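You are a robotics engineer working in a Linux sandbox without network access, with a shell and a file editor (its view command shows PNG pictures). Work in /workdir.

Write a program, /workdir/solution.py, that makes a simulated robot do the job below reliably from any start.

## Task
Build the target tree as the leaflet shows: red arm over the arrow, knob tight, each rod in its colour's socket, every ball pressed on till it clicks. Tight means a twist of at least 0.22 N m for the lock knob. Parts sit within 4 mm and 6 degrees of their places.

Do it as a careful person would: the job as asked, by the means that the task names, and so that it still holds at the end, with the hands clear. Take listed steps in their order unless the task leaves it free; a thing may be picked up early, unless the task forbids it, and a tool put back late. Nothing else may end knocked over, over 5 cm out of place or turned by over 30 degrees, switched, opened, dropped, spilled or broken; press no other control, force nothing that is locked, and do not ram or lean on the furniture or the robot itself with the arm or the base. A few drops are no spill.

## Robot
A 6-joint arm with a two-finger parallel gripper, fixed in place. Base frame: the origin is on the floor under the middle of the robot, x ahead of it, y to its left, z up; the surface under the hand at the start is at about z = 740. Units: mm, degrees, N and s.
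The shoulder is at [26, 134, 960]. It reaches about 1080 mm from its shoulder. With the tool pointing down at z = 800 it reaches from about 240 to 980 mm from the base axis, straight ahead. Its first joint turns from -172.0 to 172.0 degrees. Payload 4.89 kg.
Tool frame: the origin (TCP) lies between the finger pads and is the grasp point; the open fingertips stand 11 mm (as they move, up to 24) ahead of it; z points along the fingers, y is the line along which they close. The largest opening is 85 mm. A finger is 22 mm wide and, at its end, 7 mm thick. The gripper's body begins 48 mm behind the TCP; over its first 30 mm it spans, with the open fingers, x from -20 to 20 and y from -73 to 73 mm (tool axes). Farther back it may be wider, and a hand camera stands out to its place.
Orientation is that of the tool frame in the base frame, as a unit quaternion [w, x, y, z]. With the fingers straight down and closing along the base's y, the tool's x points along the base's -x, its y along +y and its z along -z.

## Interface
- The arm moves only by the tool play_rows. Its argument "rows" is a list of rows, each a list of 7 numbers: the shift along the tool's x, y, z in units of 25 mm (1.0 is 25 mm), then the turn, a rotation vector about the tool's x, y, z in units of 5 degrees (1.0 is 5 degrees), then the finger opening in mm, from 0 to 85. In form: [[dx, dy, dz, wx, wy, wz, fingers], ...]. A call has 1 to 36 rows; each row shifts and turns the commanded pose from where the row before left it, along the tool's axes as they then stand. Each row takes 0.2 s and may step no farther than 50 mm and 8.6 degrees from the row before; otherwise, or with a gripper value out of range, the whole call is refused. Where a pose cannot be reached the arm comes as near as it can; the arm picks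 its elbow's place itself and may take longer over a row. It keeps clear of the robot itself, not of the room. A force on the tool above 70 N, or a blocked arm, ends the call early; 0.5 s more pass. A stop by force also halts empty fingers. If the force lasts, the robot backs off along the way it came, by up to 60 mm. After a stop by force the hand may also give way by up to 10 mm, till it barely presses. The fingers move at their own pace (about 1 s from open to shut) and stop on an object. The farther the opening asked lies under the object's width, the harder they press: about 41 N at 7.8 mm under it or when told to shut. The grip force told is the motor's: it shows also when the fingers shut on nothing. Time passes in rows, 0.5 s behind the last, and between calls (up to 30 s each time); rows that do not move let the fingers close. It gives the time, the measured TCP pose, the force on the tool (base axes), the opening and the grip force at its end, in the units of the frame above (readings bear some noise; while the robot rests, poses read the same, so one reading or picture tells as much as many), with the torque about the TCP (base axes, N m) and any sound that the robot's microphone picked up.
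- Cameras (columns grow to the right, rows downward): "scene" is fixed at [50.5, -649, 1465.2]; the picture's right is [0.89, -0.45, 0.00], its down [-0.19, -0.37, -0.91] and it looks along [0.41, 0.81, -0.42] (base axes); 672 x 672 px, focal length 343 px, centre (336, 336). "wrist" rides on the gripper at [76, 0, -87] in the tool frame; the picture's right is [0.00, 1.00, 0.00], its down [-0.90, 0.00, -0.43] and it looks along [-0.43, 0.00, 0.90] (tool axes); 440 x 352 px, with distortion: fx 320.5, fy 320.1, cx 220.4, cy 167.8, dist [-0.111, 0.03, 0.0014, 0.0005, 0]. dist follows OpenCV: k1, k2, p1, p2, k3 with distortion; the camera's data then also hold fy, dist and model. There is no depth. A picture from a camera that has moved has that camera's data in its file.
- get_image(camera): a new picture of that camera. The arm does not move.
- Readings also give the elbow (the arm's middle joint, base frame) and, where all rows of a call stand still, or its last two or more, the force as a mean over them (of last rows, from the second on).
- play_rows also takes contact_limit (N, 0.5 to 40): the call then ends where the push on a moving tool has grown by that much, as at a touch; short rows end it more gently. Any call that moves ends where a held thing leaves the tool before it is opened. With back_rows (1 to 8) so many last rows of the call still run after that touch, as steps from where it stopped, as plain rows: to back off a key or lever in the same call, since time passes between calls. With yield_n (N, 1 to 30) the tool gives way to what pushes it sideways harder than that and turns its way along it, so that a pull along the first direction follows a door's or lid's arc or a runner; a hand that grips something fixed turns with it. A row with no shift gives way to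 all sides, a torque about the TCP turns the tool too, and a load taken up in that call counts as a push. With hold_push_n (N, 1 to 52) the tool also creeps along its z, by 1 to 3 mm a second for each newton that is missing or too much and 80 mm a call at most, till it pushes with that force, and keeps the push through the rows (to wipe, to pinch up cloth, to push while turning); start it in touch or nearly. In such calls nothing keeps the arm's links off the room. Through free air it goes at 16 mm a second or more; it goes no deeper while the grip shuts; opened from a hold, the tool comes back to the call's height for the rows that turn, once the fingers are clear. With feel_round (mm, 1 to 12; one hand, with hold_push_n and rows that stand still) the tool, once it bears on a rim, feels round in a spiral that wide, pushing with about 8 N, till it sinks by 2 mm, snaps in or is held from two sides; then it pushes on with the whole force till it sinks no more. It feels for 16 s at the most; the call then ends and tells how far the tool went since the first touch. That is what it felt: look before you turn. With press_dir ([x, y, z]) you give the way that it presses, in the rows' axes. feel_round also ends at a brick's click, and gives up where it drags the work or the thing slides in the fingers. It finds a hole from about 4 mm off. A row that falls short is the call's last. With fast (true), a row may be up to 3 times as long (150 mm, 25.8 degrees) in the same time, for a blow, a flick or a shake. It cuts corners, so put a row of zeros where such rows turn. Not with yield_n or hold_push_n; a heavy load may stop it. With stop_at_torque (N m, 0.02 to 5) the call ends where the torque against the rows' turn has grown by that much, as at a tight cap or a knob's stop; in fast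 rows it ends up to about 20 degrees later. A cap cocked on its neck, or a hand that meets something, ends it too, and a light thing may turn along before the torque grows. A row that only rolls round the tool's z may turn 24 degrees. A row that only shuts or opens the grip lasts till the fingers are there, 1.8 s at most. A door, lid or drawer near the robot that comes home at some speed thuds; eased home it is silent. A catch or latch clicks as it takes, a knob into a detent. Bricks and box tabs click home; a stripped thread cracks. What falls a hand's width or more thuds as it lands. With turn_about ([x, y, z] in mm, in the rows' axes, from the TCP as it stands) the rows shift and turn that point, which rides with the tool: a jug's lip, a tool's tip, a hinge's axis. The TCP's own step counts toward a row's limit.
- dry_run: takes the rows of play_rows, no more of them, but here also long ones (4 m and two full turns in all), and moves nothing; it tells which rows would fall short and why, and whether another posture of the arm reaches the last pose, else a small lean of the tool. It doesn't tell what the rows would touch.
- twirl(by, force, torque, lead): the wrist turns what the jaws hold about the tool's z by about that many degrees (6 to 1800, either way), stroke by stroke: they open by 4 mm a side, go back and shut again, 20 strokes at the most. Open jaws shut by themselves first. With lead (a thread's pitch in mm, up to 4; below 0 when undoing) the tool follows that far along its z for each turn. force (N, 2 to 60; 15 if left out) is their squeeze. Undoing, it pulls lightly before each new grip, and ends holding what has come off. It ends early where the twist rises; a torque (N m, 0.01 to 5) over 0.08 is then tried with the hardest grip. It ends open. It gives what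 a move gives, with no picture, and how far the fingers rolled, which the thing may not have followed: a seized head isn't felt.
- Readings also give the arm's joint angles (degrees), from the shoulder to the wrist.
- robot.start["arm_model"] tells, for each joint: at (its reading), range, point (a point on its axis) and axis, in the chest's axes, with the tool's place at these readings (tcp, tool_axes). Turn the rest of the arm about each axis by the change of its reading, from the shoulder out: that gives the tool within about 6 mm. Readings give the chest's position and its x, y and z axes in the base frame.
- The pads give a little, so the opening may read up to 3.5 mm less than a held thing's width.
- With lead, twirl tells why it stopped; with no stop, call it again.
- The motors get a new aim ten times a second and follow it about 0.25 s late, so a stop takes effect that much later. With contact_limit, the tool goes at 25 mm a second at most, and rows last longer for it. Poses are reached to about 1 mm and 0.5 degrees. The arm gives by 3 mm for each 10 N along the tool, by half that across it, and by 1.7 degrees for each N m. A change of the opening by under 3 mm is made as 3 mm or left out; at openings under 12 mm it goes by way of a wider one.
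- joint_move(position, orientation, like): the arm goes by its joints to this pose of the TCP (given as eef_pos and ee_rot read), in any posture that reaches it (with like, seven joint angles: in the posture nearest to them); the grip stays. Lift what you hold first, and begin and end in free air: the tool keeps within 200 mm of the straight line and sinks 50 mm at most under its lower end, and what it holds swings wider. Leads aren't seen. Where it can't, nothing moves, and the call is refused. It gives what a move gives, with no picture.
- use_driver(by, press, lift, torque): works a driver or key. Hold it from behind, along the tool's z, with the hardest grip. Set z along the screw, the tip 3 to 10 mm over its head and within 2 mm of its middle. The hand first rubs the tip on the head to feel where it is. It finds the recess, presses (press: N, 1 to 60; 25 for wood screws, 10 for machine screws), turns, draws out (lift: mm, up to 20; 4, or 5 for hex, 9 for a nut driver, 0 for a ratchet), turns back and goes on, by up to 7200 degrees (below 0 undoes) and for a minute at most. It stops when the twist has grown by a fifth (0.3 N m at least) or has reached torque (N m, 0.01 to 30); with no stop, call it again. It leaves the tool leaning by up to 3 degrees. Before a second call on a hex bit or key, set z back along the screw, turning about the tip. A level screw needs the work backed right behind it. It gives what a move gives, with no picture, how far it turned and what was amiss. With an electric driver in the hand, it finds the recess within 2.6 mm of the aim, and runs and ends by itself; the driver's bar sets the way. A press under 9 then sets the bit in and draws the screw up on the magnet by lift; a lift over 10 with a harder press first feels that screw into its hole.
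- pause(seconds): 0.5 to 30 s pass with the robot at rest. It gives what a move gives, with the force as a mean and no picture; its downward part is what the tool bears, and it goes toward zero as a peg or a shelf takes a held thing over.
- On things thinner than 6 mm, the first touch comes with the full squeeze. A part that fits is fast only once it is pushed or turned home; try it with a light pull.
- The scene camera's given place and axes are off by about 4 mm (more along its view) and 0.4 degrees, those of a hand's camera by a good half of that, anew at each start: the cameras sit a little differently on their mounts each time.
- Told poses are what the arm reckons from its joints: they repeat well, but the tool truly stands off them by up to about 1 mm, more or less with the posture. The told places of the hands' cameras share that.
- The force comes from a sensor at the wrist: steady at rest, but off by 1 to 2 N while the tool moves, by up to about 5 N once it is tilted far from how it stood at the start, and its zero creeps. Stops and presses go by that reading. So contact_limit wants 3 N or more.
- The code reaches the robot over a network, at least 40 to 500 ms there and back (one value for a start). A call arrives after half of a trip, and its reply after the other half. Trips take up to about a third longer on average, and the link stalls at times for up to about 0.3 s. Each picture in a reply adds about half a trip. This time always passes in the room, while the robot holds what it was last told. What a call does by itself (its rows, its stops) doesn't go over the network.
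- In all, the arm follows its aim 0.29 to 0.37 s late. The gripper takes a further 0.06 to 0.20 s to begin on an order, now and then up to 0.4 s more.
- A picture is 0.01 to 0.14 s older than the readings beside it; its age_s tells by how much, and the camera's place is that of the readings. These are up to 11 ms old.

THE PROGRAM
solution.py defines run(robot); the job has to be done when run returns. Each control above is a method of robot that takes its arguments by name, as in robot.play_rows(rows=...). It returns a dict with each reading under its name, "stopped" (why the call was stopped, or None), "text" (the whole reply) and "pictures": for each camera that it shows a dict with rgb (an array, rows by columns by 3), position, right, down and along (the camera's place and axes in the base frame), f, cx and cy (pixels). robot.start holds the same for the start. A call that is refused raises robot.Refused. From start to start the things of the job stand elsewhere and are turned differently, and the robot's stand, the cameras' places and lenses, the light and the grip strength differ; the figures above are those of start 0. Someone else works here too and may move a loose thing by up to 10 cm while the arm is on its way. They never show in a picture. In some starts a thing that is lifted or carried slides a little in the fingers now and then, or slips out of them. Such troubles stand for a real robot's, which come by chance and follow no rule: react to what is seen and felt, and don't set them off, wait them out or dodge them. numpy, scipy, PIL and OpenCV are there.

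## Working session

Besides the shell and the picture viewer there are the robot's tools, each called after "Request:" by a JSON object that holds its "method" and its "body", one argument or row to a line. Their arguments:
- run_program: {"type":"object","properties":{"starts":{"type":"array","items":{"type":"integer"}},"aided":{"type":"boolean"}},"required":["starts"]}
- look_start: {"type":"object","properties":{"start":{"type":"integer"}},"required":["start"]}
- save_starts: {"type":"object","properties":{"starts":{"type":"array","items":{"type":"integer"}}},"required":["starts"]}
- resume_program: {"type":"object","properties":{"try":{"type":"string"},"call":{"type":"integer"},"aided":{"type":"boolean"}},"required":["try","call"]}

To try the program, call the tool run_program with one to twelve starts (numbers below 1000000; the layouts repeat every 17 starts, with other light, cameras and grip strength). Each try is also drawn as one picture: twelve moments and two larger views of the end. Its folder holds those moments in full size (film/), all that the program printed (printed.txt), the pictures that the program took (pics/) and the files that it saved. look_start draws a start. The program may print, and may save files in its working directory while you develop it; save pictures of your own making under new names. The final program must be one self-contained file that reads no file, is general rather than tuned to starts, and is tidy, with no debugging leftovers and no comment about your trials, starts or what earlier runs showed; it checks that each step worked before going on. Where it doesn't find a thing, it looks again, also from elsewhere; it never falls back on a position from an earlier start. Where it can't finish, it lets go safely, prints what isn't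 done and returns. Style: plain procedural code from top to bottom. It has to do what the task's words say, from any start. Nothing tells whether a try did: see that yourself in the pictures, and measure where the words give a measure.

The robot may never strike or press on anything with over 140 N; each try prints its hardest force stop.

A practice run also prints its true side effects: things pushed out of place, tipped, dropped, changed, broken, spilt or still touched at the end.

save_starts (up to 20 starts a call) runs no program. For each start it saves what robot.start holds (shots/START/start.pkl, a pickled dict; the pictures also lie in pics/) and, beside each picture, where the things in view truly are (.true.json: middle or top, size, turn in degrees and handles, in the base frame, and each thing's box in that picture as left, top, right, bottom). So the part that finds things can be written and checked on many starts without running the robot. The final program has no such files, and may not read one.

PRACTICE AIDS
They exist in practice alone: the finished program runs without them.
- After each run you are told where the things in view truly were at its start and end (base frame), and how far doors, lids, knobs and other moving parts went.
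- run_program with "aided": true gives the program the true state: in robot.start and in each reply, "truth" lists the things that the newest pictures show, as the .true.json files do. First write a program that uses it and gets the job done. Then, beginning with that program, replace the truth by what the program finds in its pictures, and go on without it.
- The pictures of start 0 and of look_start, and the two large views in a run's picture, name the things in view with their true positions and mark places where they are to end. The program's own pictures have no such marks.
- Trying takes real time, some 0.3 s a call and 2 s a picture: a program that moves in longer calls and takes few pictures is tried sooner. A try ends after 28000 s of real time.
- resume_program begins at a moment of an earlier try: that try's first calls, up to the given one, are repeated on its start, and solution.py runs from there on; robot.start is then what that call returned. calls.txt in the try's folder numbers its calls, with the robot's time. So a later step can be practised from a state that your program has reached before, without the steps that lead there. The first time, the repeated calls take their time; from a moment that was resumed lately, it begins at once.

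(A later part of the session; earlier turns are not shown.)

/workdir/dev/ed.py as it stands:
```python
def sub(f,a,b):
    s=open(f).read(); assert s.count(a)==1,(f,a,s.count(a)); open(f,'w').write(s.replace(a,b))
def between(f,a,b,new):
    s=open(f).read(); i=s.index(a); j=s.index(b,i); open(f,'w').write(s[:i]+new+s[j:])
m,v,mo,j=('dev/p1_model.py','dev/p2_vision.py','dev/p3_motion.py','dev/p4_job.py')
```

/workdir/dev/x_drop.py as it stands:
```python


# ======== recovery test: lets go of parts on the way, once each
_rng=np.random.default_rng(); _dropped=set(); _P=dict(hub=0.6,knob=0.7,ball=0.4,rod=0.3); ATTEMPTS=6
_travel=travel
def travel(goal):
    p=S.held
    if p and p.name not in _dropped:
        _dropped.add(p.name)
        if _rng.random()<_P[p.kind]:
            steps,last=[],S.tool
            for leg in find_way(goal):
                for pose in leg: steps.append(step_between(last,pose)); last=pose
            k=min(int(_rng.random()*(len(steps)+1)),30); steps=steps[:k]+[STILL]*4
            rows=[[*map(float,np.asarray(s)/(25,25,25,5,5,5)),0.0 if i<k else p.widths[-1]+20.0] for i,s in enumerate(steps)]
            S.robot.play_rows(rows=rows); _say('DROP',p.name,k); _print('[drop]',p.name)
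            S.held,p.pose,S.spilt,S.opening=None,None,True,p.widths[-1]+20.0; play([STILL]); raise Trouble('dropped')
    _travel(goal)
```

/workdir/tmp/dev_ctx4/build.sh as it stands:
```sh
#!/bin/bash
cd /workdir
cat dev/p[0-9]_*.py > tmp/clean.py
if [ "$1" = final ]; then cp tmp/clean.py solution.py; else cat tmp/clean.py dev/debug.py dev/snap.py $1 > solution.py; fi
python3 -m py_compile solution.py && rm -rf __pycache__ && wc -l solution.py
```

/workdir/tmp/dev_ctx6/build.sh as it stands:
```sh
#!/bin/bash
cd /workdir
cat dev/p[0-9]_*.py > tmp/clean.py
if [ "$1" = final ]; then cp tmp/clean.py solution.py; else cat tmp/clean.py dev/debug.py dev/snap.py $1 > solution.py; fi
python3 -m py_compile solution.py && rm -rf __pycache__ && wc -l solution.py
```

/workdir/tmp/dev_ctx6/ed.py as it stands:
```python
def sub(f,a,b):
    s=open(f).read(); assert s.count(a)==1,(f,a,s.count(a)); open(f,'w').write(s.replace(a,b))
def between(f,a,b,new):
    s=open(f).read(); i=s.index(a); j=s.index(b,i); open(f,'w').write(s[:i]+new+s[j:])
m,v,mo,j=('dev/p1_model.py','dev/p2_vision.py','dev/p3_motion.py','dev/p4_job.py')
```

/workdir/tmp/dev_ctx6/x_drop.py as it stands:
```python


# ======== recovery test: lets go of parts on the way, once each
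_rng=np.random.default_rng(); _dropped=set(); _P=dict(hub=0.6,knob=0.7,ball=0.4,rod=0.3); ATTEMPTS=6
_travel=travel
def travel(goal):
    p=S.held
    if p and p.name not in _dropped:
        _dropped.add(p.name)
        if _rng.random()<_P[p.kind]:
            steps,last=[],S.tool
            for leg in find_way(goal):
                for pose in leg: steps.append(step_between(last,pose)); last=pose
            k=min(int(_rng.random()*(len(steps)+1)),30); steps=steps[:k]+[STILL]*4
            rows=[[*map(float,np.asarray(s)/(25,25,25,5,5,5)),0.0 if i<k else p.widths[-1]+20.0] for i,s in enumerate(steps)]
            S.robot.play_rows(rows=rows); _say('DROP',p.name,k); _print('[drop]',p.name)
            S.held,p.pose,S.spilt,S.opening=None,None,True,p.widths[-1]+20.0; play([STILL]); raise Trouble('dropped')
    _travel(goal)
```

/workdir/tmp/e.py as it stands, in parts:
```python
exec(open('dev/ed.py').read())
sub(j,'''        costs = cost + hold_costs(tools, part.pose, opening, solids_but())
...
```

```bash
cd /workdir; cp dev/x_drop.py dev/x_drop2.py; python3 - <<'E'
exec(open('dev/ed.py').read())
sub('dev/x_drop2.py',"_P=dict(hub=0.6,knob=0.7,ball=0.4,rod=0.3)","_P=dict(hub=0.6,knob=0.6,ball=0.15,rod=0.3)")
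sub('dev/x_drop2.py',"k=min(int(_rng.random()*(len(steps)+1)),30)","k=min(int(_rng.random()**1.5*12),len(steps))")
E
dev/build.sh dev/x_drop2.py
```

```text
1547 solution.py
```

Request:
{"method": "run_program", "body": {
  "starts": [63,64,65,66,67,68,69,70,71,72],
  "aided": true
}}

```text
start 63: the program ran to its end; ended at 1340 s after 583 calls; force stops 0; side effects: none; picture: runs/020_start63/film.png
truly, at the start (base frame, mm): target tree foot middle [615.0, 465.0, 784.0], turned 62.0 degrees; five-arm hub middle [456.0, 380.0, 757.0], turned -89.0 degrees; red target rod middle [774.0, 329.0, 778.0], turned -45.0 degrees; blue target rod middle [870.0, 233.0, 800.0], turned -45.0 degrees; yellow target rod middle [742.0, 361.0, 785.0], turned -45.0 degrees; green target rod middle [806.0, 297.0, 808.0], turned -45.0 degrees; orange target rod middle [838.0, 265.0, 793.0], turned -45.0 degrees; lock knob middle [515.0, 275.0, 764.0], turned -32.0 degrees; target ball middle [787.0, 89.0, 756.0], turned -107.0 degrees; target ball middle [767.0, 253.0, 756.0], turned -142.0 degrees; target ball middle [812.0, 177.0, 756.0], turned -90.0 degrees; target ball middle [683.0, 112.0, 756.0], turned -127.0 degrees; target ball middle [578.0, 215.0, 756.0], turned -175.0 degrees; large target ball middle [949.0, 251.0, 761.0], turned 12.0 degrees; ball holder middle [693.0, 226.0, 745.0], turned -45.0 degrees
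truly, at the end (base frame, mm): target tree foot middle [615.0, 465.0, 784.0], turned 61.0 degrees; five-arm hub middle [619.0, 463.0, 802.0], turned 61.0 degrees; red target rod middle [665.0, 438.0, 827.0], turned 13.0 degrees; blue target rod middle [664.0, 512.0, 846.0], turned 159.0 degrees; yellow target rod middle [590.0, 520.0, 833.0], turned -5.0 degrees; green target rod middle [545.0, 456.0, 853.0], turned -21.0 degrees; orange target rod middle [603.0, 403.0, 840.0], turned -33.0 degrees; lock knob middle [615.0, 465.0, 841.0], turned 60.0 degrees; target ball middle [579.0, 542.0, 877.0], turned -60.0 degrees; target ball middle [510.0, 452.0, 916.0], turned -163.0 degrees; target ball middle [598.0, 375.0, 890.0], turned -111.0 degrees; target ball middle [683.0, 428.0, 864.0], turned -116.0 degrees; target ball middle [687.0, 534.0, 903.0], turned -155.0 degrees; large target ball middle [615.0, 465.0, 878.0], turned -7.0 degrees; target tree leaflet middle [836.0, 610.0, 873.0], turned -57.0 degrees; rod holder middle [807.0, 299.0, 752.0], turned -44.0 degrees
[drop] hub
dropped
[drop] blue rod
dropped
[slid] blue rod [ 0.2 -0.1 -0.7 -0.   0.4  2.6]
[drop] red rod
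dropped
[slid] red rod [-0.1  0.6  0.3 -0.2 -3.3 -3.2]
built 13 of 13; sim 1340 s, real 1666 s, calls 583

start 64: the program ran to its end; ended at 891 s after 410 calls; force stops 0; side effects: none; picture: runs/020_start64/film.png
truly, at the start (base frame, mm): target tree foot middle [493.0, 399.0, 784.0], turned -139.0 degrees; five-arm hub middle [377.0, 564.0, 757.0], turned 121.0 degrees; red target rod middle [802.0, 312.0, 778.0], turned -47.0 degrees; blue target rod middle [895.0, 214.0, 800.0], turned -47.0 degrees; yellow target rod middle [771.0, 345.0, 785.0], turned -47.0 degrees; green target rod middle [833.0, 279.0, 808.0], turned -47.0 degrees; orange target rod middle [864.0, 247.0, 793.0], turned -47.0 degrees; lock knob middle [561.0, 575.0, 764.0], turned 107.0 degrees; target ball middle [557.0, 496.0, 756.0], turned 97.0 degrees; target ball middle [877.0, 89.0, 756.0], turned -38.0 degrees; target ball middle [928.0, 74.0, 756.0], turned -44.0 degrees; target ball middle [692.0, 313.0, 756.0], turned 71.0 degrees; target ball middle [729.0, 38.0, 756.0], turned 14.0 degrees; large target ball middle [629.0, 338.0, 761.0], turned -150.0 degrees; ball holder middle [728.0, 191.0, 745.0], turned -45.0 degrees
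truly, at the end (base frame, mm): target tree foot middle [493.0, 399.0, 784.0], turned -139.0 degrees; five-arm hub middle [490.0, 402.0, 802.0], turned -142.0 degrees; red target rod middle [612.0, 100.0, 747.0], turned -175.0 degrees; blue target rod middle [430.0, 376.0, 846.0], turned -8.0 degrees; yellow target rod middle [495.0, 339.0, 833.0], turned -32.0 degrees; green target rod middle [561.0, 379.0, 853.0], turned -46.0 degrees; orange target rod middle [529.0, 451.0, 840.0], turned -23.0 degrees; lock knob middle [493.0, 399.0, 841.0], turned -170.0 degrees; target ball middle [557.0, 496.0, 756.0], turned 97.0 degrees; target ball middle [877.0, 89.0, 756.0], turned -38.0 degrees; target ball middle [928.0, 74.0, 756.0], turned -44.0 degrees; target ball middle [692.0, 313.0, 756.0], turned 71.0 degrees; target ball middle [729.0, 38.0, 756.0], turned 14.0 degrees; large target ball middle [493.0, 399.0, 878.0], turned -142.0 degrees
[drop] hub
dropped
[drop] lock knob
dropped
[drop] red rod
dropped
the red rod is not to be seen
the red rod is not to be seen
the red rod is not to be seen
the red rod is not to be seen
the red rod is not to be seen
Not done: red rod, ball for the red rod, ball for the yellow rod, ball for the orange rod, ball for the blue rod, ball for the green rod
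built 7 of 13; sim 890 s, real 1124 s, calls 410

start 65: the program ran to its end; ended at 2109 s after 760 calls; force stops 0; side effects: none; picture: runs/020_start65/film.png
truly, at the start (base frame, mm): target tree foot middle [619.0, 513.0, 784.0], turned 64.0 degrees; five-arm hub middle [392.0, 585.0, 757.0], turned 21.0 degrees; red target rod middle [869.0, 290.0, 778.0], turned -50.0 degrees; blue target rod middle [956.0, 186.0, 800.0], turned -50.0 degrees; yellow target rod middle [840.0, 324.0, 785.0], turned -50.0 degrees; green target rod middle [898.0, 255.0, 808.0], turned -50.0 degrees; orange target rod middle [927.0, 221.0, 793.0], turned -50.0 degrees; lock knob middle [647.0, 371.0, 764.0], turned -20.0 degrees; target ball middle [697.0, 152.0, 756.0], turned 35.0 degrees; target ball middle [771.0, 340.0, 756.0], turned 80.0 degrees; target ball middle [685.0, 415.0, 756.0], turned -28.0 degrees; target ball middle [688.0, 300.0, 756.0], turned -48.0 degrees; target ball middle [514.0, 432.0, 756.0], turned 123.0 degrees; large target ball middle [1042.0, 303.0, 761.0], turned -66.0 degrees
truly, at the end (base frame, mm): target tree foot middle [618.0, 513.0, 784.0], turned 61.0 degrees; five-arm hub middle [622.0, 511.0, 802.0], turned 60.0 degrees; red target rod middle [667.0, 485.0, 827.0], turned -78.0 degrees; blue target rod middle [827.0, 250.0, 747.0], turned 44.0 degrees; yellow target rod middle [593.0, 568.0, 833.0], turned 8.0 degrees; green target rod middle [547.0, 505.0, 853.0], turned -16.0 degrees; orange target rod middle [605.0, 450.0, 840.0], turned -29.0 degrees; lock knob middle [618.0, 513.0, 841.0], turned 84.0 degrees; target ball middle [697.0, 152.0, 756.0], turned 35.0 degrees; target ball middle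 [771.0, 340.0, 756.0], turned 80.0 degrees; target ball middle [685.0, 415.0, 756.0], turned -28.0 degrees; target ball middle [688.0, 300.0, 756.0], turned -48.0 degrees; target ball middle [514.0, 432.0, 756.0], turned 123.0 degrees; large target ball middle [618.0, 513.0, 878.0], turned -26.0 degrees; rod holder middle [898.0, 255.0, 752.0], turned -50.0 degrees; ball holder middle [799.0, 191.0, 745.0], turned -45.0 degrees
[drop] hub
dropped
[drop] lock knob
dropped
[slid] lock knob [ 0.6  0.2  0.9  0.2  1.6 -5.9]
[drop] blue rod
dropped
the blue rod cannot be gripped where it is
the blue rod cannot be gripped where it is
the blue rod cannot be gripped where it is
the blue rod cannot be gripped where it is
the blue rod cannot be gripped where it is
[drop] red rod
dropped
the blue rod cannot be gripped where it is
the blue rod cannot be gripped where it is
the blue rod cannot be gripped where it is
the blue rod cannot be gripped where it is
the blue rod cannot be gripped where it is
the blue rod cannot be gripped where it is
Not done: blue rod, ball for the red rod, ball for the yellow rod, ball for the orange rod, ball for the blue rod, ball for the green rod
built 7 of 13; sim 2109 s, real 2223 s, calls 760

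start 66: the program ran to its end; ended at 1401 s after 636 calls; force stops 0; side effects: none; picture: runs/020_start66/film.png
truly, at the start (base frame, mm): target tree foot middle [687.0, 422.0, 784.0], turned 78.0 degrees; five-arm hub middle [451.0, 411.0, 757.0], turned -102.0 degrees; red target rod middle [812.0, 254.0, 778.0], turned -45.0 degrees; blue target rod middle [907.0, 158.0, 800.0], turned -45.0 degrees; yellow target rod middle [781.0, 286.0, 785.0], turned -45.0 degrees; green target rod middle [844.0, 222.0, 808.0], turned -45.0 degrees; orange target rod middle [875.0, 190.0, 793.0], turned -45.0 degrees; lock knob middle [495.0, 524.0, 764.0], turned 116.0 degrees; target ball middle [589.0, 188.0, 756.0], turned 61.0 degrees; target ball middle [579.0, 277.0, 756.0], turned 58.0 degrees; target ball middle [876.0, 372.0, 756.0], turned -74.0 degrees; target ball middle [830.0, 13.0, 756.0], turned -86.0 degrees; large target ball middle [779.0, 41.0, 761.0], turned 19.0 degrees
truly, at the end (base frame, mm): target tree foot middle [687.0, 422.0, 784.0], turned 78.0 degrees; five-arm hub middle [692.0, 422.0, 802.0], turned 78.0 degrees; red target rod middle [743.0, 411.0, 827.0], turned -65.0 degrees; blue target rod middle [721.0, 481.0, 847.0], turned 10.0 degrees; yellow target rod middle [647.0, 467.0, 833.0], turned 15.0 degrees; green target rod middle [623.0, 394.0, 853.0], turned -32.0 degrees; orange target rod middle [695.0, 359.0, 840.0], turned -35.0 degrees; lock knob middle [687.0, 422.0, 841.0], turned -169.0 degrees; target ball middle [737.0, 509.0, 903.0], turned -18.0 degrees; target ball middle [698.0, 331.0, 890.0], turned 43.0 degrees; target ball middle [763.0, 406.0, 864.0], turned 68.0 degrees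; target ball middle [820.0, 466.0, 751.0], turned -72.0 degrees; target ball middle [631.0, 485.0, 877.0], turned -32.0 degrees; large target ball middle [687.0, 422.0, 878.0], turned 57.0 degrees; target tree leaflet middle [792.0, 650.0, 873.0], turned -46.0 degrees; rod holder middle [844.0, 222.0, 752.0], turned -45.0 degrees
[drop] blue rod
dropped
[drop] yellow rod
dropped
[drop] red rod
dropped
[drop] ball for the yellow rod
dropped
the ball for the green rod cannot be gripped where it is
the ball for the green rod cannot be gripped where it is
the ball for the green rod cannot be gripped where it is
the ball for the green rod cannot be gripped where it is
the ball for the green rod cannot be gripped where it is
the ball for the green rod cannot be gripped where it is
Not done: ball for the green rod
built 12 of 13; sim 1401 s, real 1636 s, calls 636

start 67: the program ran to its end; ended at 1229 s after 596 calls; force stops 0; side effects: none; picture: runs/020_start67/film.png
truly, at the start (base frame, mm): target tree foot middle [389.0, 409.0, 784.0], turned -59.0 degrees; five-arm hub middle [445.0, 568.0, 757.0], turned -143.0 degrees; red target rod middle [707.0, 312.0, 778.0], turned -40.0 degrees; blue target rod middle [810.0, 225.0, 800.0], turned -40.0 degrees; yellow target rod middle [673.0, 341.0, 785.0], turned -40.0 degrees; green target rod middle [742.0, 283.0, 808.0], turned -40.0 degrees; orange target rod middle [776.0, 254.0, 793.0], turned -40.0 degrees; lock knob middle [561.0, 394.0, 764.0], turned 1.0 degrees; target ball middle [589.0, 470.0, 756.0], turned -130.0 degrees; target ball middle [728.0, 79.0, 756.0], turned 152.0 degrees; target ball middle [491.0, 307.0, 756.0], turned 89.0 degrees; target ball middle [773.0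, 372.0, 756.0], turned -177.0 degrees; target ball middle [556.0, 279.0, 756.0], turned 144.0 degrees; large target ball middle [709.0, 462.0, 761.0], turned -113.0 degrees; ball holder middle [658.0, 191.0, 745.0], turned -45.0 degrees
truly, at the end (base frame, mm): target tree foot middle [389.0, 409.0, 784.0], turned -59.0 degrees; five-arm hub middle [385.0, 407.0, 802.0], turned -59.0 degrees; red target rod middle [341.0, 380.0, 827.0], turned -13.0 degrees; blue target rod middle [405.0, 344.0, 846.0], turned -23.0 degrees; yellow target rod middle [449.0, 404.0, 833.0], turned -28.0 degrees; green target rod middle [417.0, 475.0, 853.0], turned -14.0 degrees; orange target rod middle [341.0, 451.0, 840.0], turned 2.0 degrees; lock knob middle [389.0, 409.0, 841.0], turned 137.0 degrees; target ball middle [323.0, 369.0, 864.0], turned -102.0 degrees; target ball middle [430.0, 508.0, 916.0], turned -168.0 degrees; target ball middle [412.0, 313.0, 903.0], turned 62.0 degrees; target ball middle [473.0, 402.0, 877.0], turned -169.0 degrees; target ball middle [320.0, 470.0, 890.0], turned -138.0 degrees; large target ball middle [389.0, 409.0, 878.0], turned -16.0 degrees
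[drop] hub
dropped
[drop] lock knob
dropped
[drop] large ball
dropped
the ball for the yellow rod is not where it was seen
[drop] ball for the yellow rod
dropped
built 13 of 13; sim 1228 s, real 1534 s, calls 596

start 68: the program ran to its end; ended at 1055 s after 501 calls; force stops 0; side effects: none; picture: runs/020_start68/film.png
truly, at the start (base frame, mm): target tree foot middle [517.0, 455.0, 784.0], turned -67.0 degrees; five-arm hub middle [351.0, 617.0, 757.0], turned -168.0 degrees; red target rod middle [775.0, 421.0, 778.0], turned -37.0 degrees; blue target rod middle [883.0, 340.0, 800.0], turned -37.0 degrees; yellow target rod middle [739.0, 448.0, 785.0], turned -37.0 degrees; green target rod middle [811.0, 394.0, 808.0], turned -37.0 degrees; orange target rod middle [847.0, 367.0, 793.0], turned -37.0 degrees; lock knob middle [448.0, 691.0, 764.0], turned -125.0 degrees; target ball middle [845.0, 185.0, 756.0], turned 155.0 degrees; target ball middle [656.0, 402.0, 756.0], turned -158.0 degrees; target ball middle [891.0, 441.0, 756.0], turned 113.0 degrees; target ball middle [640.0, 200.0, 756.0], turned 88.0 degrees; target ball middle [592.0, 326.0, 756.0], turned -22.0 degrees; large target ball middle [553.0, 283.0, 761.0], turned -30.0 degrees; ball holder middle [728.0, 262.0, 745.0], turned -45.0 degrees
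truly, at the end (base frame, mm): target tree foot middle [517.0, 455.0, 784.0], turned -67.0 degrees; five-arm hub middle [513.0, 453.0, 802.0], turned -67.0 degrees; red target rod middle [465.0, 433.0, 827.0], turned -26.0 degrees; blue target rod middle [524.0, 388.0, 846.0], turned -10.0 degrees; yellow target rod middle [576.0, 442.0, 833.0], turned -33.0 degrees; green target rod middle [554.0, 516.0, 853.0], turned -19.0 degrees; orange target rod middle [475.0, 503.0, 840.0], turned 8.0 degrees; lock knob middle [517.0, 455.0, 841.0], turned -3.0 degrees; target ball middle [572.0, 546.0, 916.0], turned 18.0 degrees; target ball middle [600.0, 437.0, 877.0], turned -157.0 degrees; target ball middle [527.0, 356.0, 903.0], turned 66.0 degrees; target ball middle [456.0, 523.0, 890.0], turned 129.0 degrees; target ball middle [446.0, 425.0, 864.0], turned -12.0 degrees; large target ball middle [517.0, 455.0, 878.0], turned -17.0 degrees; target tree leaflet middle [774.0, 694.0, 873.0], turned -50.0 degrees; ball holder middle [728.0, 262.0, 745.0], turned -45.0 degrees
[drop] hub
dropped
[drop] lock knob
dropped
[drop] ball for the blue rod
dropped
[slid] ball for the blue rod [-0.8 -0.3 -3.7  0.   0.7 -0.4]
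built 13 of 13; sim 1054 s, real 1248 s, calls 501

start 69: the program ran to its end; ended at 1102 s after 438 calls; force stops 0; side effects: none; picture: runs/020_start69/film.png
truly, at the start (base frame, mm): target tree foot middle [609.0, 506.0, 784.0], turned -100.0 degrees; five-arm hub middle [413.0, 726.0, 757.0], turned -32.0 degrees; red target rod middle [807.0, 372.0, 778.0], turned -41.0 degrees; blue target rod middle [908.0, 282.0, 800.0], turned -41.0 degrees; yellow target rod middle [773.0, 401.0, 785.0], turned -41.0 degrees; green target rod middle [841.0, 342.0, 808.0], turned -41.0 degrees; orange target rod middle [874.0, 312.0, 793.0], turned -41.0 degrees; lock knob middle [320.0, 542.0, 764.0], turned 108.0 degrees; target ball middle [814.0, 118.0, 756.0], turned 175.0 degrees; target ball middle [678.0, 183.0, 756.0], turned 61.0 degrees; target ball middle [558.0, 320.0, 756.0], turned 73.0 degrees; target ball middle [487.0, 349.0, 756.0], turned -101.0 degrees; target ball middle [588.0, 360.0, 756.0], turned -120.0 degrees; large target ball middle [673.0, 386.0, 761.0], turned -44.0 degrees
truly, at the end (base frame, mm): target tree foot middle [609.0, 506.0, 784.0], turned -100.0 degrees; five-arm hub middle [604.0, 507.0, 802.0], turned -100.0 degrees; red target rod middle [525.0, 537.0, 747.0], turned 150.0 degrees; blue target rod middle [577.0, 447.0, 846.0], turned -11.0 degrees; yellow target rod middle [650.0, 463.0, 833.0], turned -24.0 degrees; green target rod middle [672.0, 538.0, 853.0], turned -20.0 degrees; orange target rod middle [600.0, 570.0, 840.0], turned -11.0 degrees; lock knob middle [609.0, 506.0, 841.0], turned -117.0 degrees; target ball middle [814.0, 118.0, 756.0], turned 175.0 degrees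; target ball middle [678.0, 183.0, 756.0], turned 61.0 degrees; target ball middle [575.0, 281.0, 755.0], turned -11.0 degrees; target ball middle [487.0, 349.0, 756.0], turned -101.0 degrees; target ball middle [588.0, 360.0, 756.0], turned -120.0 degrees; large target ball middle [609.0, 506.0, 878.0], turned -28.0 degrees; target tree leaflet middle [808.0, 610.0, 873.0], turned -47.0 degrees; ball holder middle [728.0, 262.0, 745.0], turned -45.0 degrees
the lock knob slipped out of the fingers
[drop] red rod
dropped
the red rod slipped out of the fingers
the red rod cannot be gripped where it is
the red rod cannot be gripped where it is
the red rod cannot be gripped where it is
the red rod cannot be gripped where it is
Not done: red rod, ball for the red rod, ball for the yellow rod, ball for the orange rod, ball for the blue rod, ball for the green rod
built 7 of 13; sim 1102 s, real 1289 s, calls 438

start 70: the program ran to its end; ended at 1318 s after 625 calls; force stops 0; side effects: none; picture: runs/020_start70/film.png
truly, at the start (base frame, mm): target tree foot middle [525.0, 377.0, 784.0], turned 179.0 degrees; five-arm hub middle [327.0, 440.0, 757.0], turned -26.0 degrees; red target rod middle [744.0, 220.0, 778.0], turned -38.0 degrees; blue target rod middle [850.0, 137.0, 800.0], turned -38.0 degrees; yellow target rod middle [708.0, 248.0, 785.0], turned -38.0 degrees; green target rod middle [779.0, 192.0, 808.0], turned -38.0 degrees; orange target rod middle [815.0, 165.0, 793.0], turned -38.0 degrees; lock knob middle [490.0, 200.0, 764.0], turned -113.0 degrees; target ball middle [797.0, 20.0, 756.0], turned -136.0 degrees; target ball middle [460.0, 148.0, 756.0], turned -33.0 degrees; target ball middle [733.0, 35.0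, 756.0], turned 121.0 degrees; target ball middle [682.0, 332.0, 756.0], turned 80.0 degrees; target ball middle [979.0, 190.0, 756.0], turned -137.0 degrees; large target ball middle [896.0, 51.0, 761.0], turned -179.0 degrees
truly, at the end (base frame, mm): target tree foot middle [525.0, 377.0, 784.0], turned 179.0 degrees; five-arm hub middle [525.0, 382.0, 802.0], turned -178.0 degrees; red target rod middle [523.0, 434.0, 827.0], turned -4.0 degrees; blue target rod middle [460.0, 395.0, 846.0], turned 9.0 degrees; yellow target rod middle [492.0, 327.0, 833.0], turned -33.0 degrees; green target rod middle [569.0, 321.0, 853.0], turned -39.0 degrees; orange target rod middle [585.0, 399.0, 840.0], turned -16.0 degrees; lock knob middle [525.0, 377.0, 841.0], turned -15.0 degrees; target ball middle [478.0, 307.0, 877.0], turned -108.0 degrees; target ball middle [591.0, 294.0, 916.0], turned 21.0 degrees; target ball middle [430.0, 404.0, 903.0], turned -132.0 degrees; target ball middle [522.0, 454.0, 864.0], turned -29.0 degrees; target ball middle [611.0, 409.0, 890.0], turned -123.0 degrees; large target ball middle [525.0, 377.0, 878.0], turned -146.0 degrees; target tree leaflet middle [765.0, 558.0, 873.0], turned -49.0 degrees; ball holder middle [658.0, 120.0, 745.0], turned -45.0 degrees
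[drop] hub
dropped
[slid] orange rod [-3.1  1.4 -1.1  0.9 -5.9  2.4]
[slid] orange rod [ 4.7 -0.1 -1.1  0.7  4.8  2.9]
[slid] yellow rod [-0.3  1.1 -0.3  1.  -0.5 -0. ]
the ball for the red rod is not where it was seen
[drop] ball for the red rod
dropped
[drop] ball for the yellow rod
dropped
[drop] ball for the blue rod
dropped
the ball for the blue rod slipped out of the fingers
[slid] ball for the blue rod [-0.6  0.9 -2.8 -0.1  2.   0.3]
built 13 of 13; sim 1318 s, real 1627 s, calls 625

start 71: the program ran to its end; ended at 1864 s after 863 calls; force stops 0; side effects: tt ball3 on the floor; picture: runs/020_start71/film.png
truly, at the start (base frame, mm): target tree foot middle [522.0, 447.0, 784.0], turned 77.0 degrees; five-arm hub middle [383.0, 674.0, 757.0], turned -56.0 degrees; red target rod middle [861.0, 309.0, 778.0], turned -40.0 degrees; blue target rod middle [965.0, 223.0, 800.0], turned -40.0 degrees; yellow target rod middle [826.0, 337.0, 785.0], turned -40.0 degrees; green target rod middle [896.0, 280.0, 808.0], turned -40.0 degrees; orange target rod middle [930.0, 251.0, 793.0], turned -40.0 degrees; lock knob middle [710.0, 539.0, 764.0], turned -131.0 degrees; target ball middle [996.0, 454.0, 756.0], turned 32.0 degrees; target ball middle [632.0, 284.0, 756.0], turned -90.0 degrees; target ball middle [916.0, 92.0, 756.0], turned -5.0 degrees; target ball middle [670.0, 166.0, 756.0], turned 148.0 degrees; target ball middle [714.0, 437.0, 756.0], turned -113.0 degrees; large target ball middle [749.0, 99.0, 761.0], turned 132.0 degrees
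truly, at the end (base frame, mm): target tree foot middle [522.0, 447.0, 784.0], turned 77.0 degrees; five-arm hub middle [527.0, 447.0, 802.0], turned 82.0 degrees; red target rod middle [578.0, 439.0, 827.0], turned -31.0 degrees; blue target rod middle [553.0, 508.0, 846.0], turned 10.0 degrees; yellow target rod middle [480.0, 489.0, 833.0], turned 23.0 degrees; green target rod middle [460.0, 414.0, 853.0], turned -16.0 degrees; orange target rod middle [533.0, 384.0, 840.0], turned -26.0 degrees; lock knob middle [522.0, 447.0, 841.0], turned 107.0 degrees; target ball middle [567.0, 536.0, 903.0], turned 11.0 degrees; target ball middle [599.0, 436.0, 864.0], turned -82.0 degrees; target ball middle [538.0, 357.0, 890.0], turned 5.0 degrees; target ball middle [462.0, 506.0, 877.0], turned -101.0 degrees; large target ball middle [522.0, 447.0, 878.0], turned -40.0 degrees; target tree leaflet middle [795.0, 657.0, 873.0], turned -42.0 degrees; ball holder middle [764.0, 226.0, 745.0], turned -45.0 degrees; rod holder middle [895.0, 280.0, 752.0], turned -40.0 degrees
the hub slipped out of the fingers
the hub is not where it was seen
[drop] hub
dropped
[slid] hub [ 0.2  0.1  2.6  0.2  0.6 -4.8]
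[drop] lock knob
dropped
[drop] large ball
dropped
[drop] ball for the blue rod
dropped
[slid] ball for the blue rod [-2.  -0.3  4.5  0.  -1.2 -0.1]
the ball for the green rod cannot be gripped where it is
the ball for the green rod is not to be seen
the ball for the green rod is not where it was seen
the ball for the green rod is not to be seen
the ball for the green rod is not to be seen
the ball for the green rod is not to be seen
Not done: ball for the green rod
built 12 of 13; sim 1864 s, real 2079 s, calls 863

start 72: the program ran to its end; ended at 1413 s after 746 calls; force stops 0; side effects: tt rod3 on the floor; picture: runs/020_start72/film.png
truly, at the start (base frame, mm): target tree foot middle [507.0, 320.0, 784.0], turned 52.0 degrees; five-arm hub middle [350.0, 431.0, 757.0], turned 117.0 degrees; red target rod middle [767.0, 249.0, 778.0], turned -41.0 degrees; blue target rod middle [868.0, 160.0, 800.0], turned -41.0 degrees; yellow target rod middle [733.0, 279.0, 785.0], turned -41.0 degrees; green target rod middle [800.0, 219.0, 808.0], turned -41.0 degrees; orange target rod middle [834.0, 190.0, 793.0], turned -41.0 degrees; lock knob middle [531.0, 525.0, 764.0], turned 46.0 degrees; target ball middle [925.0, 247.0, 756.0], turned -81.0 degrees; target ball middle [575.0, 445.0, 756.0], turned -113.0 degrees; target ball middle [645.0, 464.0, 756.0], turned -101.0 degrees; target ball middle [589.0, 241.0, 756.0], turned 63.0 degrees; target ball middle [1014.0, 226.0, 756.0], turned -128.0 degrees; large target ball middle [642.0, 315.0, 761.0], turned 47.0 degrees; ball holder middle [693.0, 156.0, 745.0], turned -45.0 degrees; rod holder middle [800.0, 219.0, 752.0], turned -41.0 degrees
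truly, at the end (base frame, mm): target tree foot middle [507.0, 320.0, 784.0], turned 51.0 degrees; five-arm hub middle [510.0, 317.0, 802.0], turned 53.0 degrees; red target rod middle [552.0, 286.0, 827.0], turned -51.0 degrees; blue target rod middle [562.0, 359.0, 846.0], turned -19.0 degrees; yellow target rod middle [489.0, 378.0, 833.0], turned -2.0 degrees; green target rod middle [253.0, 112.0, 30.0], turned -102.0 degrees; orange target rod middle [486.0, 260.0, 840.0], turned 99.0 degrees; lock knob middle [507.0, 320.0, 841.0], turned 114.0 degrees; target ball middle [925.0, 247.0, 756.0], turned -81.0 degrees; target ball middle [575.0, 445.0, 756.0], turned -113.0 degrees; target ball middle [645.0, 464.0, 756.0], turned -101.0 degrees; target ball middle [589.0, 241.0, 756.0], turned 63.0 degrees; target ball middle [1014.0, 226.0, 756.0], turned -128.0 degrees; large target ball middle [507.0, 320.0, 878.0], turned 50.0 degrees
[drop] hub
dropped
[drop] lock knob
dropped
[drop] green rod
dropped
the green rod is not to be seen
the green rod is not to be seen
the green rod is not to be seen
[drop] orange rod
dropped
[slid] orange rod [-1.3  0.2  1.4  0.  -1.8 -0.7]
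[slid] orange rod [-1.7  0.4 -0.7 -0.1 -0.5  0.8]
the green rod is not to be seen
the green rod is not to be seen
the green rod is not to be seen
the green rod is not to be seen
the green rod is not to be seen
the green rod is not to be seen
the green rod is not to be seen
the green rod is not to be seen
the green rod is not to be seen
the green rod is not to be seen
Not done: green rod, ball for the red rod, ball for the yellow rod, ball for the orange rod, ball for the blue rod, ball for the green rod
built 7 of 13; sim 1413 s, real 1809 s, calls 746
```

```bash
cd /workdir; grep -n -A14 "DROP red rod" runs/020_start64/debug.txt | cut -c1-420 | grep -v "travel" | head; grep -n "sightings \|find_fallen " runs/020_start64/debug.txt | tail -12 | cut -c1-200; echo; grep -n "hub" runs/020_start71/debug.txt | grep -v find_all | cut -c1-170 | sed -n 1,200p | grep "yaw" | tail -42 | head -24
```

```text
365:DROP red rod 8
367-PRINT dropped
368-  #312 straight 5 {'contact_limit': 15} t 734.4 [657.7, 376.0, 1015.5] F [-1.7, -0.2, -1.0] o 33.5  
369-SURVEY 
249:    find_fallen 2.6s ('0.90', array([896.1, 212.7, 776. ]), 'err[ 0.4 -0.8  1.1] tilt 0.2/0')
280:    sightings 0.0s [[865.0, 246.0, 772.0]]
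282:    find_fallen 2.6s ('0.84', array([864.8, 246.2, 772. ]), 'err[ 0.6 -0.8 -0. ] tilt 0.2/0')
313:    sightings 0.0s [[772.0, 344.0, 774.0]]
315:    find_fallen 2.8s ('0.85', array([772.1, 344.1, 774. ]), 'err[ 1.  -0.7  0.7] tilt 0.3/0')
348:    sightings 0.0s [[803.0, 312.0, 772.0]]
350:    find_fallen 2.9s ('0.90', array([803.1, 311.7, 772. ]), 'err[ 1.  -0.4  0.3] tilt 0.2/0')
383:    sightings 0.0s []
398:    sightings 0.0s []
415:    sightings 0.0s []
430:    sightings 0.0s []
447:    sightings 0.0s []

163:    fit #168 follow_held hub 0.20/274 [ 0.1  0.   1.5  0.   1.2 -1.1] err[ 1.1 -0.5  1.4] tilt 0.8/0 yaw -3.9
180:    fit #181 follow_carrier hub 0.88/416 [ 0.2 -0.1 -0.1  0.  -0.   2.6] err[ 0.9  0.5 -0.6] tilt 0.0/0 yaw -0.4
181:    fit #181 in_place hub 0.91/338 [-0.  -0.  -0.1  0.  -0.   0. ] err[ 0.9  0.5 -0.7] tilt 0.0/0 yaw -0.4
279:    fit #263 follow_carrier hub 0.88/386 [-2.4  0.1 -0.2  0.   0.  -0.1] err[ 1.   1.  -0.7] tilt 0.0/0 yaw -0.4
282:    fit #265 follow_carrier hub 0.84/343 [-0.3 -0.4  0.   0.   0.   0. ] err[ 0.7  0.6 -0.5] tilt 0.0/0 yaw -0.4
292:    fit #275 follow_carrier hub 0.86/567 [ 0.8 -0.3  0.1 -0.  -0.  -0.1] err[ 1.4 -0.8 -0.4] tilt 0.0/0 yaw -0.6
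354:    fit #330 follow_carrier hub 0.77/311 [-1.9  0.1  0.3  0.  -0.  -0.3] err[ 1.4 -0.1 -0.2] tilt 0.0/0 yaw -0.8
357:    fit #332 follow_carrier hub 0.69/384 [-0.2 -0.3  0.5 -0.  -0.   0.1] err[ 1.1 -0.3 -0. ] tilt 0.0/0 yaw -0.7
363:    fit #337 follow_carrier hub 0.78/327 [ 0.6  0.2  0.3  0.  -0.  -0. ] err[ 1.7 -0.2 -0.2] tilt 0.0/0 yaw -0.8
366:    fit #339 follow_carrier hub 0.70/386 [-0.6 -0.2  0.4 -0.  -0.   0. ] err[ 1.1 -0.3 -0.1] tilt 0.0/0 yaw -0.7
369:    fit #341 follow_carrier hub 0.72/392 [ 0.1  0.1  0.3 -0.  -0.   0. ] err[ 1.2 -0.2 -0.2] tilt 0.0/0 yaw -0.7
372:    fit #343 follow_carrier hub 0.69/392 [ 0.1  0.   0.3 -0.  -0.   0. ] err[ 1.4 -0.2 -0.2] tilt 0.0/0 yaw -0.7
381:    fit #352 follow_carrier hub 0.73/288 [ 0.3  0.2 -0.1  0.  -0.  -0.3] err[ 1.6 -0.1 -0.6] tilt 0.0/0 yaw -1.0
405:    fit #369 follow_carrier hub 0.84/339 [ 0.5 -0.3  0.3  0.  -0.   0.4] err[ 2.  -0.4 -0.2] tilt 0.0/0 yaw -0.6
408:    fit #371 follow_carrier hub 0.80/288 [ 0.  -0.1  0.3  0.  -0.   0.1] err[ 2.  -0.5 -0.2] tilt 0.0/0 yaw -0.5
414:    fit #377 follow_carrier hub 0.80/527 [ 0.4  0.1  0.2  0.  -0.  -0.3] err[ 2.4 -0.5 -0.3] tilt 0.0/0 yaw -0.8
438:    fit #394 follow_carrier hub 0.76/418 [-1.1 -0.3 -0.1 -0.  -0.   0.1] err[ 1.2 -0.6 -0.6] tilt 0.0/0 yaw -0.7
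441:    fit #396 follow_carrier hub 0.74/409 [-0.2 -0.  -0.3 -0.  -0.   0. ] err[ 1.  -0.6 -0.8] tilt 0.0/0 yaw -0.6
447:    fit #402 follow_carrier hub 0.76/474 [ 0.1  0.1  0.1 -0.  -0.   0.2] err[ 1.1 -0.5 -0.4] tilt 0.0/0 yaw -0.5
471:    fit #419 follow_carrier hub 0.86/637 [ 0.3 -0.1  0.   0.  -0.  -0.2] err[ 1.4 -0.6 -0.5] tilt 0.0/0 yaw -0.7
474:    fit #421 follow_carrier hub 0.80/544 [-0.3  0.1  0.   0.  -0.   0. ] err[ 1.1 -0.5 -0.5] tilt 0.0/0 yaw -0.6
481:    fit #428 follow_carrier hub 0.84/698 [ 0.1 -0.   0.1  0.  -0.   0.1] err[ 1.2 -0.5 -0.4] tilt 0.0/0 yaw -0.5
505:    fit #445 follow_carrier hub 0.80/569 [ 0.  -0.4  0.1  0.  -0.  -0. ] err[ 1.2 -0.9 -0.4] tilt 0.0/0 yaw -0.5
508:    fit #447 follow_carrier hub 0.70/488 [-0.2  0.1  0.1  0.  -0.   0.1] err[ 1.1 -0.7 -0.4] tilt 0.0/0 yaw -0.5
```

```bash
cd /workdir; sed -n 135,182p runs/020_start71/debug.txt | cut -c1-190; cat tmp/v.py; python3 tmp/v.py 020_64:314,316,318,320,322,324,326,328
```

```text
  #144 travel 13  t 279.2 [526.7, 446.0, 909.9] F [-0.3, -0.1, -0.6] o 85.3  
  #146 travel 12  t 282.5 [525.5, 446.5, 889.2] F [-0.4, -0.5, 0.4] o 85.3  
  #148 travel 11  t 285.7 [526.0, 445.6, 910.7] F [0.3, -0.6, -0.8] o 85.3  
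    fit #149 measure_foot foot 0.69/478 [-2.3 -0.3  0.   0.  -0.  -0. ] err[ 1.8 -0.6 -0.5] tilt 0.0/0 yaw -8.6
  #150 travel 23  t 291.7 [455.8, 530.1, 867.2] F [0.4, -1.0, 0.0] o 85.3  
  #152 travel 12  t 295.1 [455.7, 529.8, 846.8] F [-0.2, -0.4, -0.6] o 85.3  
  #154 travel 12  t 298.5 [456.0, 530.0, 867.4] F [0.1, -0.8, -0.3] o 85.3  
SIGHTINGS hub
    sightings 0.0s [[454.0, 531.0, 766.0], [421.0, 575.0, 772.0]]
FIND_FALLEN hub
    find_fallen 6.1s ('0.87', array([453.6, 531.1, 766. ]), 'err[ 1.8 -0.2 -0.2] tilt 0.3/0 yaw -0.1')
PLAN_GRASP hub
    plan_grasp 0.4s ('lean -0 h24 bite 10 o48', 'roll 33 tilt 0', 'seat')
PICK hub
  #156 travel 7  t 306.2 [468.6, 575.4, 861.6] F [-0.2, -0.5, -0.2] o 48.2  
    fit #157 grip hub 0.87/402 [-0.3 -0.3 -0.  -0.   0.  -0. ] err[ 1.5 -0.5 -0.2] tilt 0.3/0 yaw -0.1
  #158 straight 1  t 307.3 [469.0, 575.2, 854.4] F [0.2, 0.1, 0.5] o 48.2  
  #159 straight 4 {'contact_limit': 8} t 311.1 [468.3, 575.7, 777.4] F [0.2, -0.1, -0.1] o 48.2  
    fit #160 grip hub 0.67/721 [-0.3  0.2 -0.   0.  -0.  -0.1] err[ 1.2 -0.3 -0.2] tilt 0.3/0 yaw -0.2
  #161 straight 1 {'contact_limit': 8} t 312.2 [468.5, 575.7, 776.6] F [0.3, -0.1, -0.2] o 48.2  
  #162 set_fingers 1  t 313.8 [468.6, 575.8, 776.7] F [0.5, 0.4, 0.1] o 32.0  mean force: [0.31, 0.08, 0.28]
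    fit #163 follow_held hub 0.78/273 [ 0.1  0.1  0.2  0.1 -0.2 -0.1] err[ 1.1 -0.1 -0.4] tilt 0.5/0 yaw -0.2
  #164 straight 5 {'contact_limit': 12} t 316.3 [468.1, 575.7, 816.7] F [0.4, 0.0, -2.6] o 31.7  
MOUNT hub
  #165 travel 19  t 320.9 [524.5, 446.8, 898.5] F [0.1, 0.2, -2.6] o 31.7 seat[ 0.5  0.4 76.9] 
    fit #166 follow_held hub 0.33/275 [ 0.2 -0.1  2.5  0.   0.8 -1.1] err[ 0.9 -0.2  0.1] tilt 0.5/0 yaw -4.0
    fit #166 follow_carrier foot 0.74/104 [-0.1  0.9  0.   0.  -0.   0. ] err[ 1.9  0.4 -0.5] tilt 0.0/0 yaw 2.0
  #167 straight 2 {'contact_limit': 8} t 324.7 [523.8, 447.5, 871.8] F [-0.1, -0.3, -2.7] o 31.7 seat[ 0.3 -0.1 47.9] 
    fit #168 follow_held hub 0.20/274 [ 0.1  0.   1.5  0.   1.2 -1.1] err[ 1.1 -0.5  1.4] tilt 0.8/0 yaw -3.9
    SLID [ 0.2  0.1  2.6  0.2  0.6 -4.8] err[ 1.1 -0.3  0.4] tilt 0.4/0 yaw -0.2
    fit #168 follow_carrier foot 0.69/96 [-0.3 -0.2  0.   0.  -0.   0. ] err[ 1.6  0.3 -0.5] tilt 0.0/0 yaw 2.0
  #169 straight 26 {'contact_limit': 4} t 330.0 [523.7, 447.5, 851.0] F [0.0, -0.3, -1.7] o 31.7 seat[ 0.3 -0.  27. ] stopped in row 13: CONTACT
  #170 straight 17 {'contact_limit': 4} t 331.2 [523.6, 447.4, 851.1] F [0.4, -0.4, -1.5] o 31.7 seat[ 0.2 -0.1 27.1] stopped in row 3: CONTACT
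  #171 press 6 {'hold_push_n': 8} t 333.1 [523.6, 447.4, 850.7] F [-1.9, -1.6, 6.3] o 31.7 seat[ 0.2 -0.1 26.7] mean force: [-1.54, -1.48, 5.65]
WIGGLE 
  #172 wiggle 20 {'hold_push_n': 5} t 337.8 [523.1, 447.4, 834.7] F [-0.6, -0.6, -0.5] o 31.7 seat[-0.4 -0.1 10.7] 
  #173 straight 9 {'contact_limit': 4} t 338.8 [523.1, 447.4, 834.6] F [-0.4, -0.4, -0.2] o 31.7 seat[-0.4 -0.1 10.6] stopped in row 2: CONTACT
  #174 press 6 {'hold_push_n': 8} t 340.8 [523.3, 447.3, 834.3] F [-2.8, -3.3, 7.5] o 31.7 seat[-0.2 -0.4 10.3] mean force: [-1.89, -2.33, 5.41]
WIGGLE 
  #175 wiggle 20 {'hold_push_n': 5} t 345.5 [523.3, 447.3, 826.0] F [-1.0, -2.7, 1.1] o 31.7 seat[-0.2 -0.5  2. ] 
  #176 straight 5 {'contact_limit': 4} t 346.7 [523.4, 447.3, 825.1] F [-0.1, -0.9, -3.1] o 31.7 seat[-0.1 -0.3  1.1] stopped in row 3: CONTACT
  #177 press 6 {'hold_push_n': 8} t 348.6 [523.4, 447.3, 823.9] F [-3.9, -5.3, 6.1] o 31.7 seat[-0.  -0.4 -0.1] mean force: [-3.43, -4.63, 5.09]
  #178 press 6 {'hold_push_n': 1.5} t 350.5 [523.4, 447.3, 823.9] F [-2.2, -4.1, -0.8] o 31.7 seat[-0.1 -0.4 -0.1] mean force: [-2.46, -3.99, 0.35]
  #179 set_fingers 1  t 352.3 [523.4, 447.2, 824.0] F [-0.1, -0.7, -0.3] o 42.1  mean force: [-0.27, -0.76, -0.81]
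  #180 straight 6  t 354.2 [523.4, 447.8, 883.2] F [0.4, -0.8, -0.7] o 42.1  
    fit #181 follow_carrier hub 0.88/416 [ 0.2 -0.1 -0.1  0.  -0.   2.6] err[ 0.9  0.5 -0.6] tilt 0.0/0 yaw -0.4
    fit #181 in_place hub 0.91/338 [-0.  -0.  -0.1  0.  -0.   0. ] err[ 0.9  0.5 -0.7] tilt 0.0/0 yaw -0.4
  #182 travel 7  t 356.7 [715.4, 537.1, 862.1] F [-0.1, -0.4, -0.3] o 42.1  
exec(open('/workdir/dev/lib.py').read())
ims=[]
def pic(run,n):
    p=runlog(run)[n-1][2]['pictures']['wrist']; return label(cv2.imdecode(p['rgb'],1).copy(),run[-7:]+' #%d'%n)
for a in sys.argv[1:]:
    r,ns=a.split(':')
    for n in ns.split(','): ims.append(pic('/workdir/runs/'+r.replace('_','_start'),int(n)))
grid(ims,min(len(ims),4))
```

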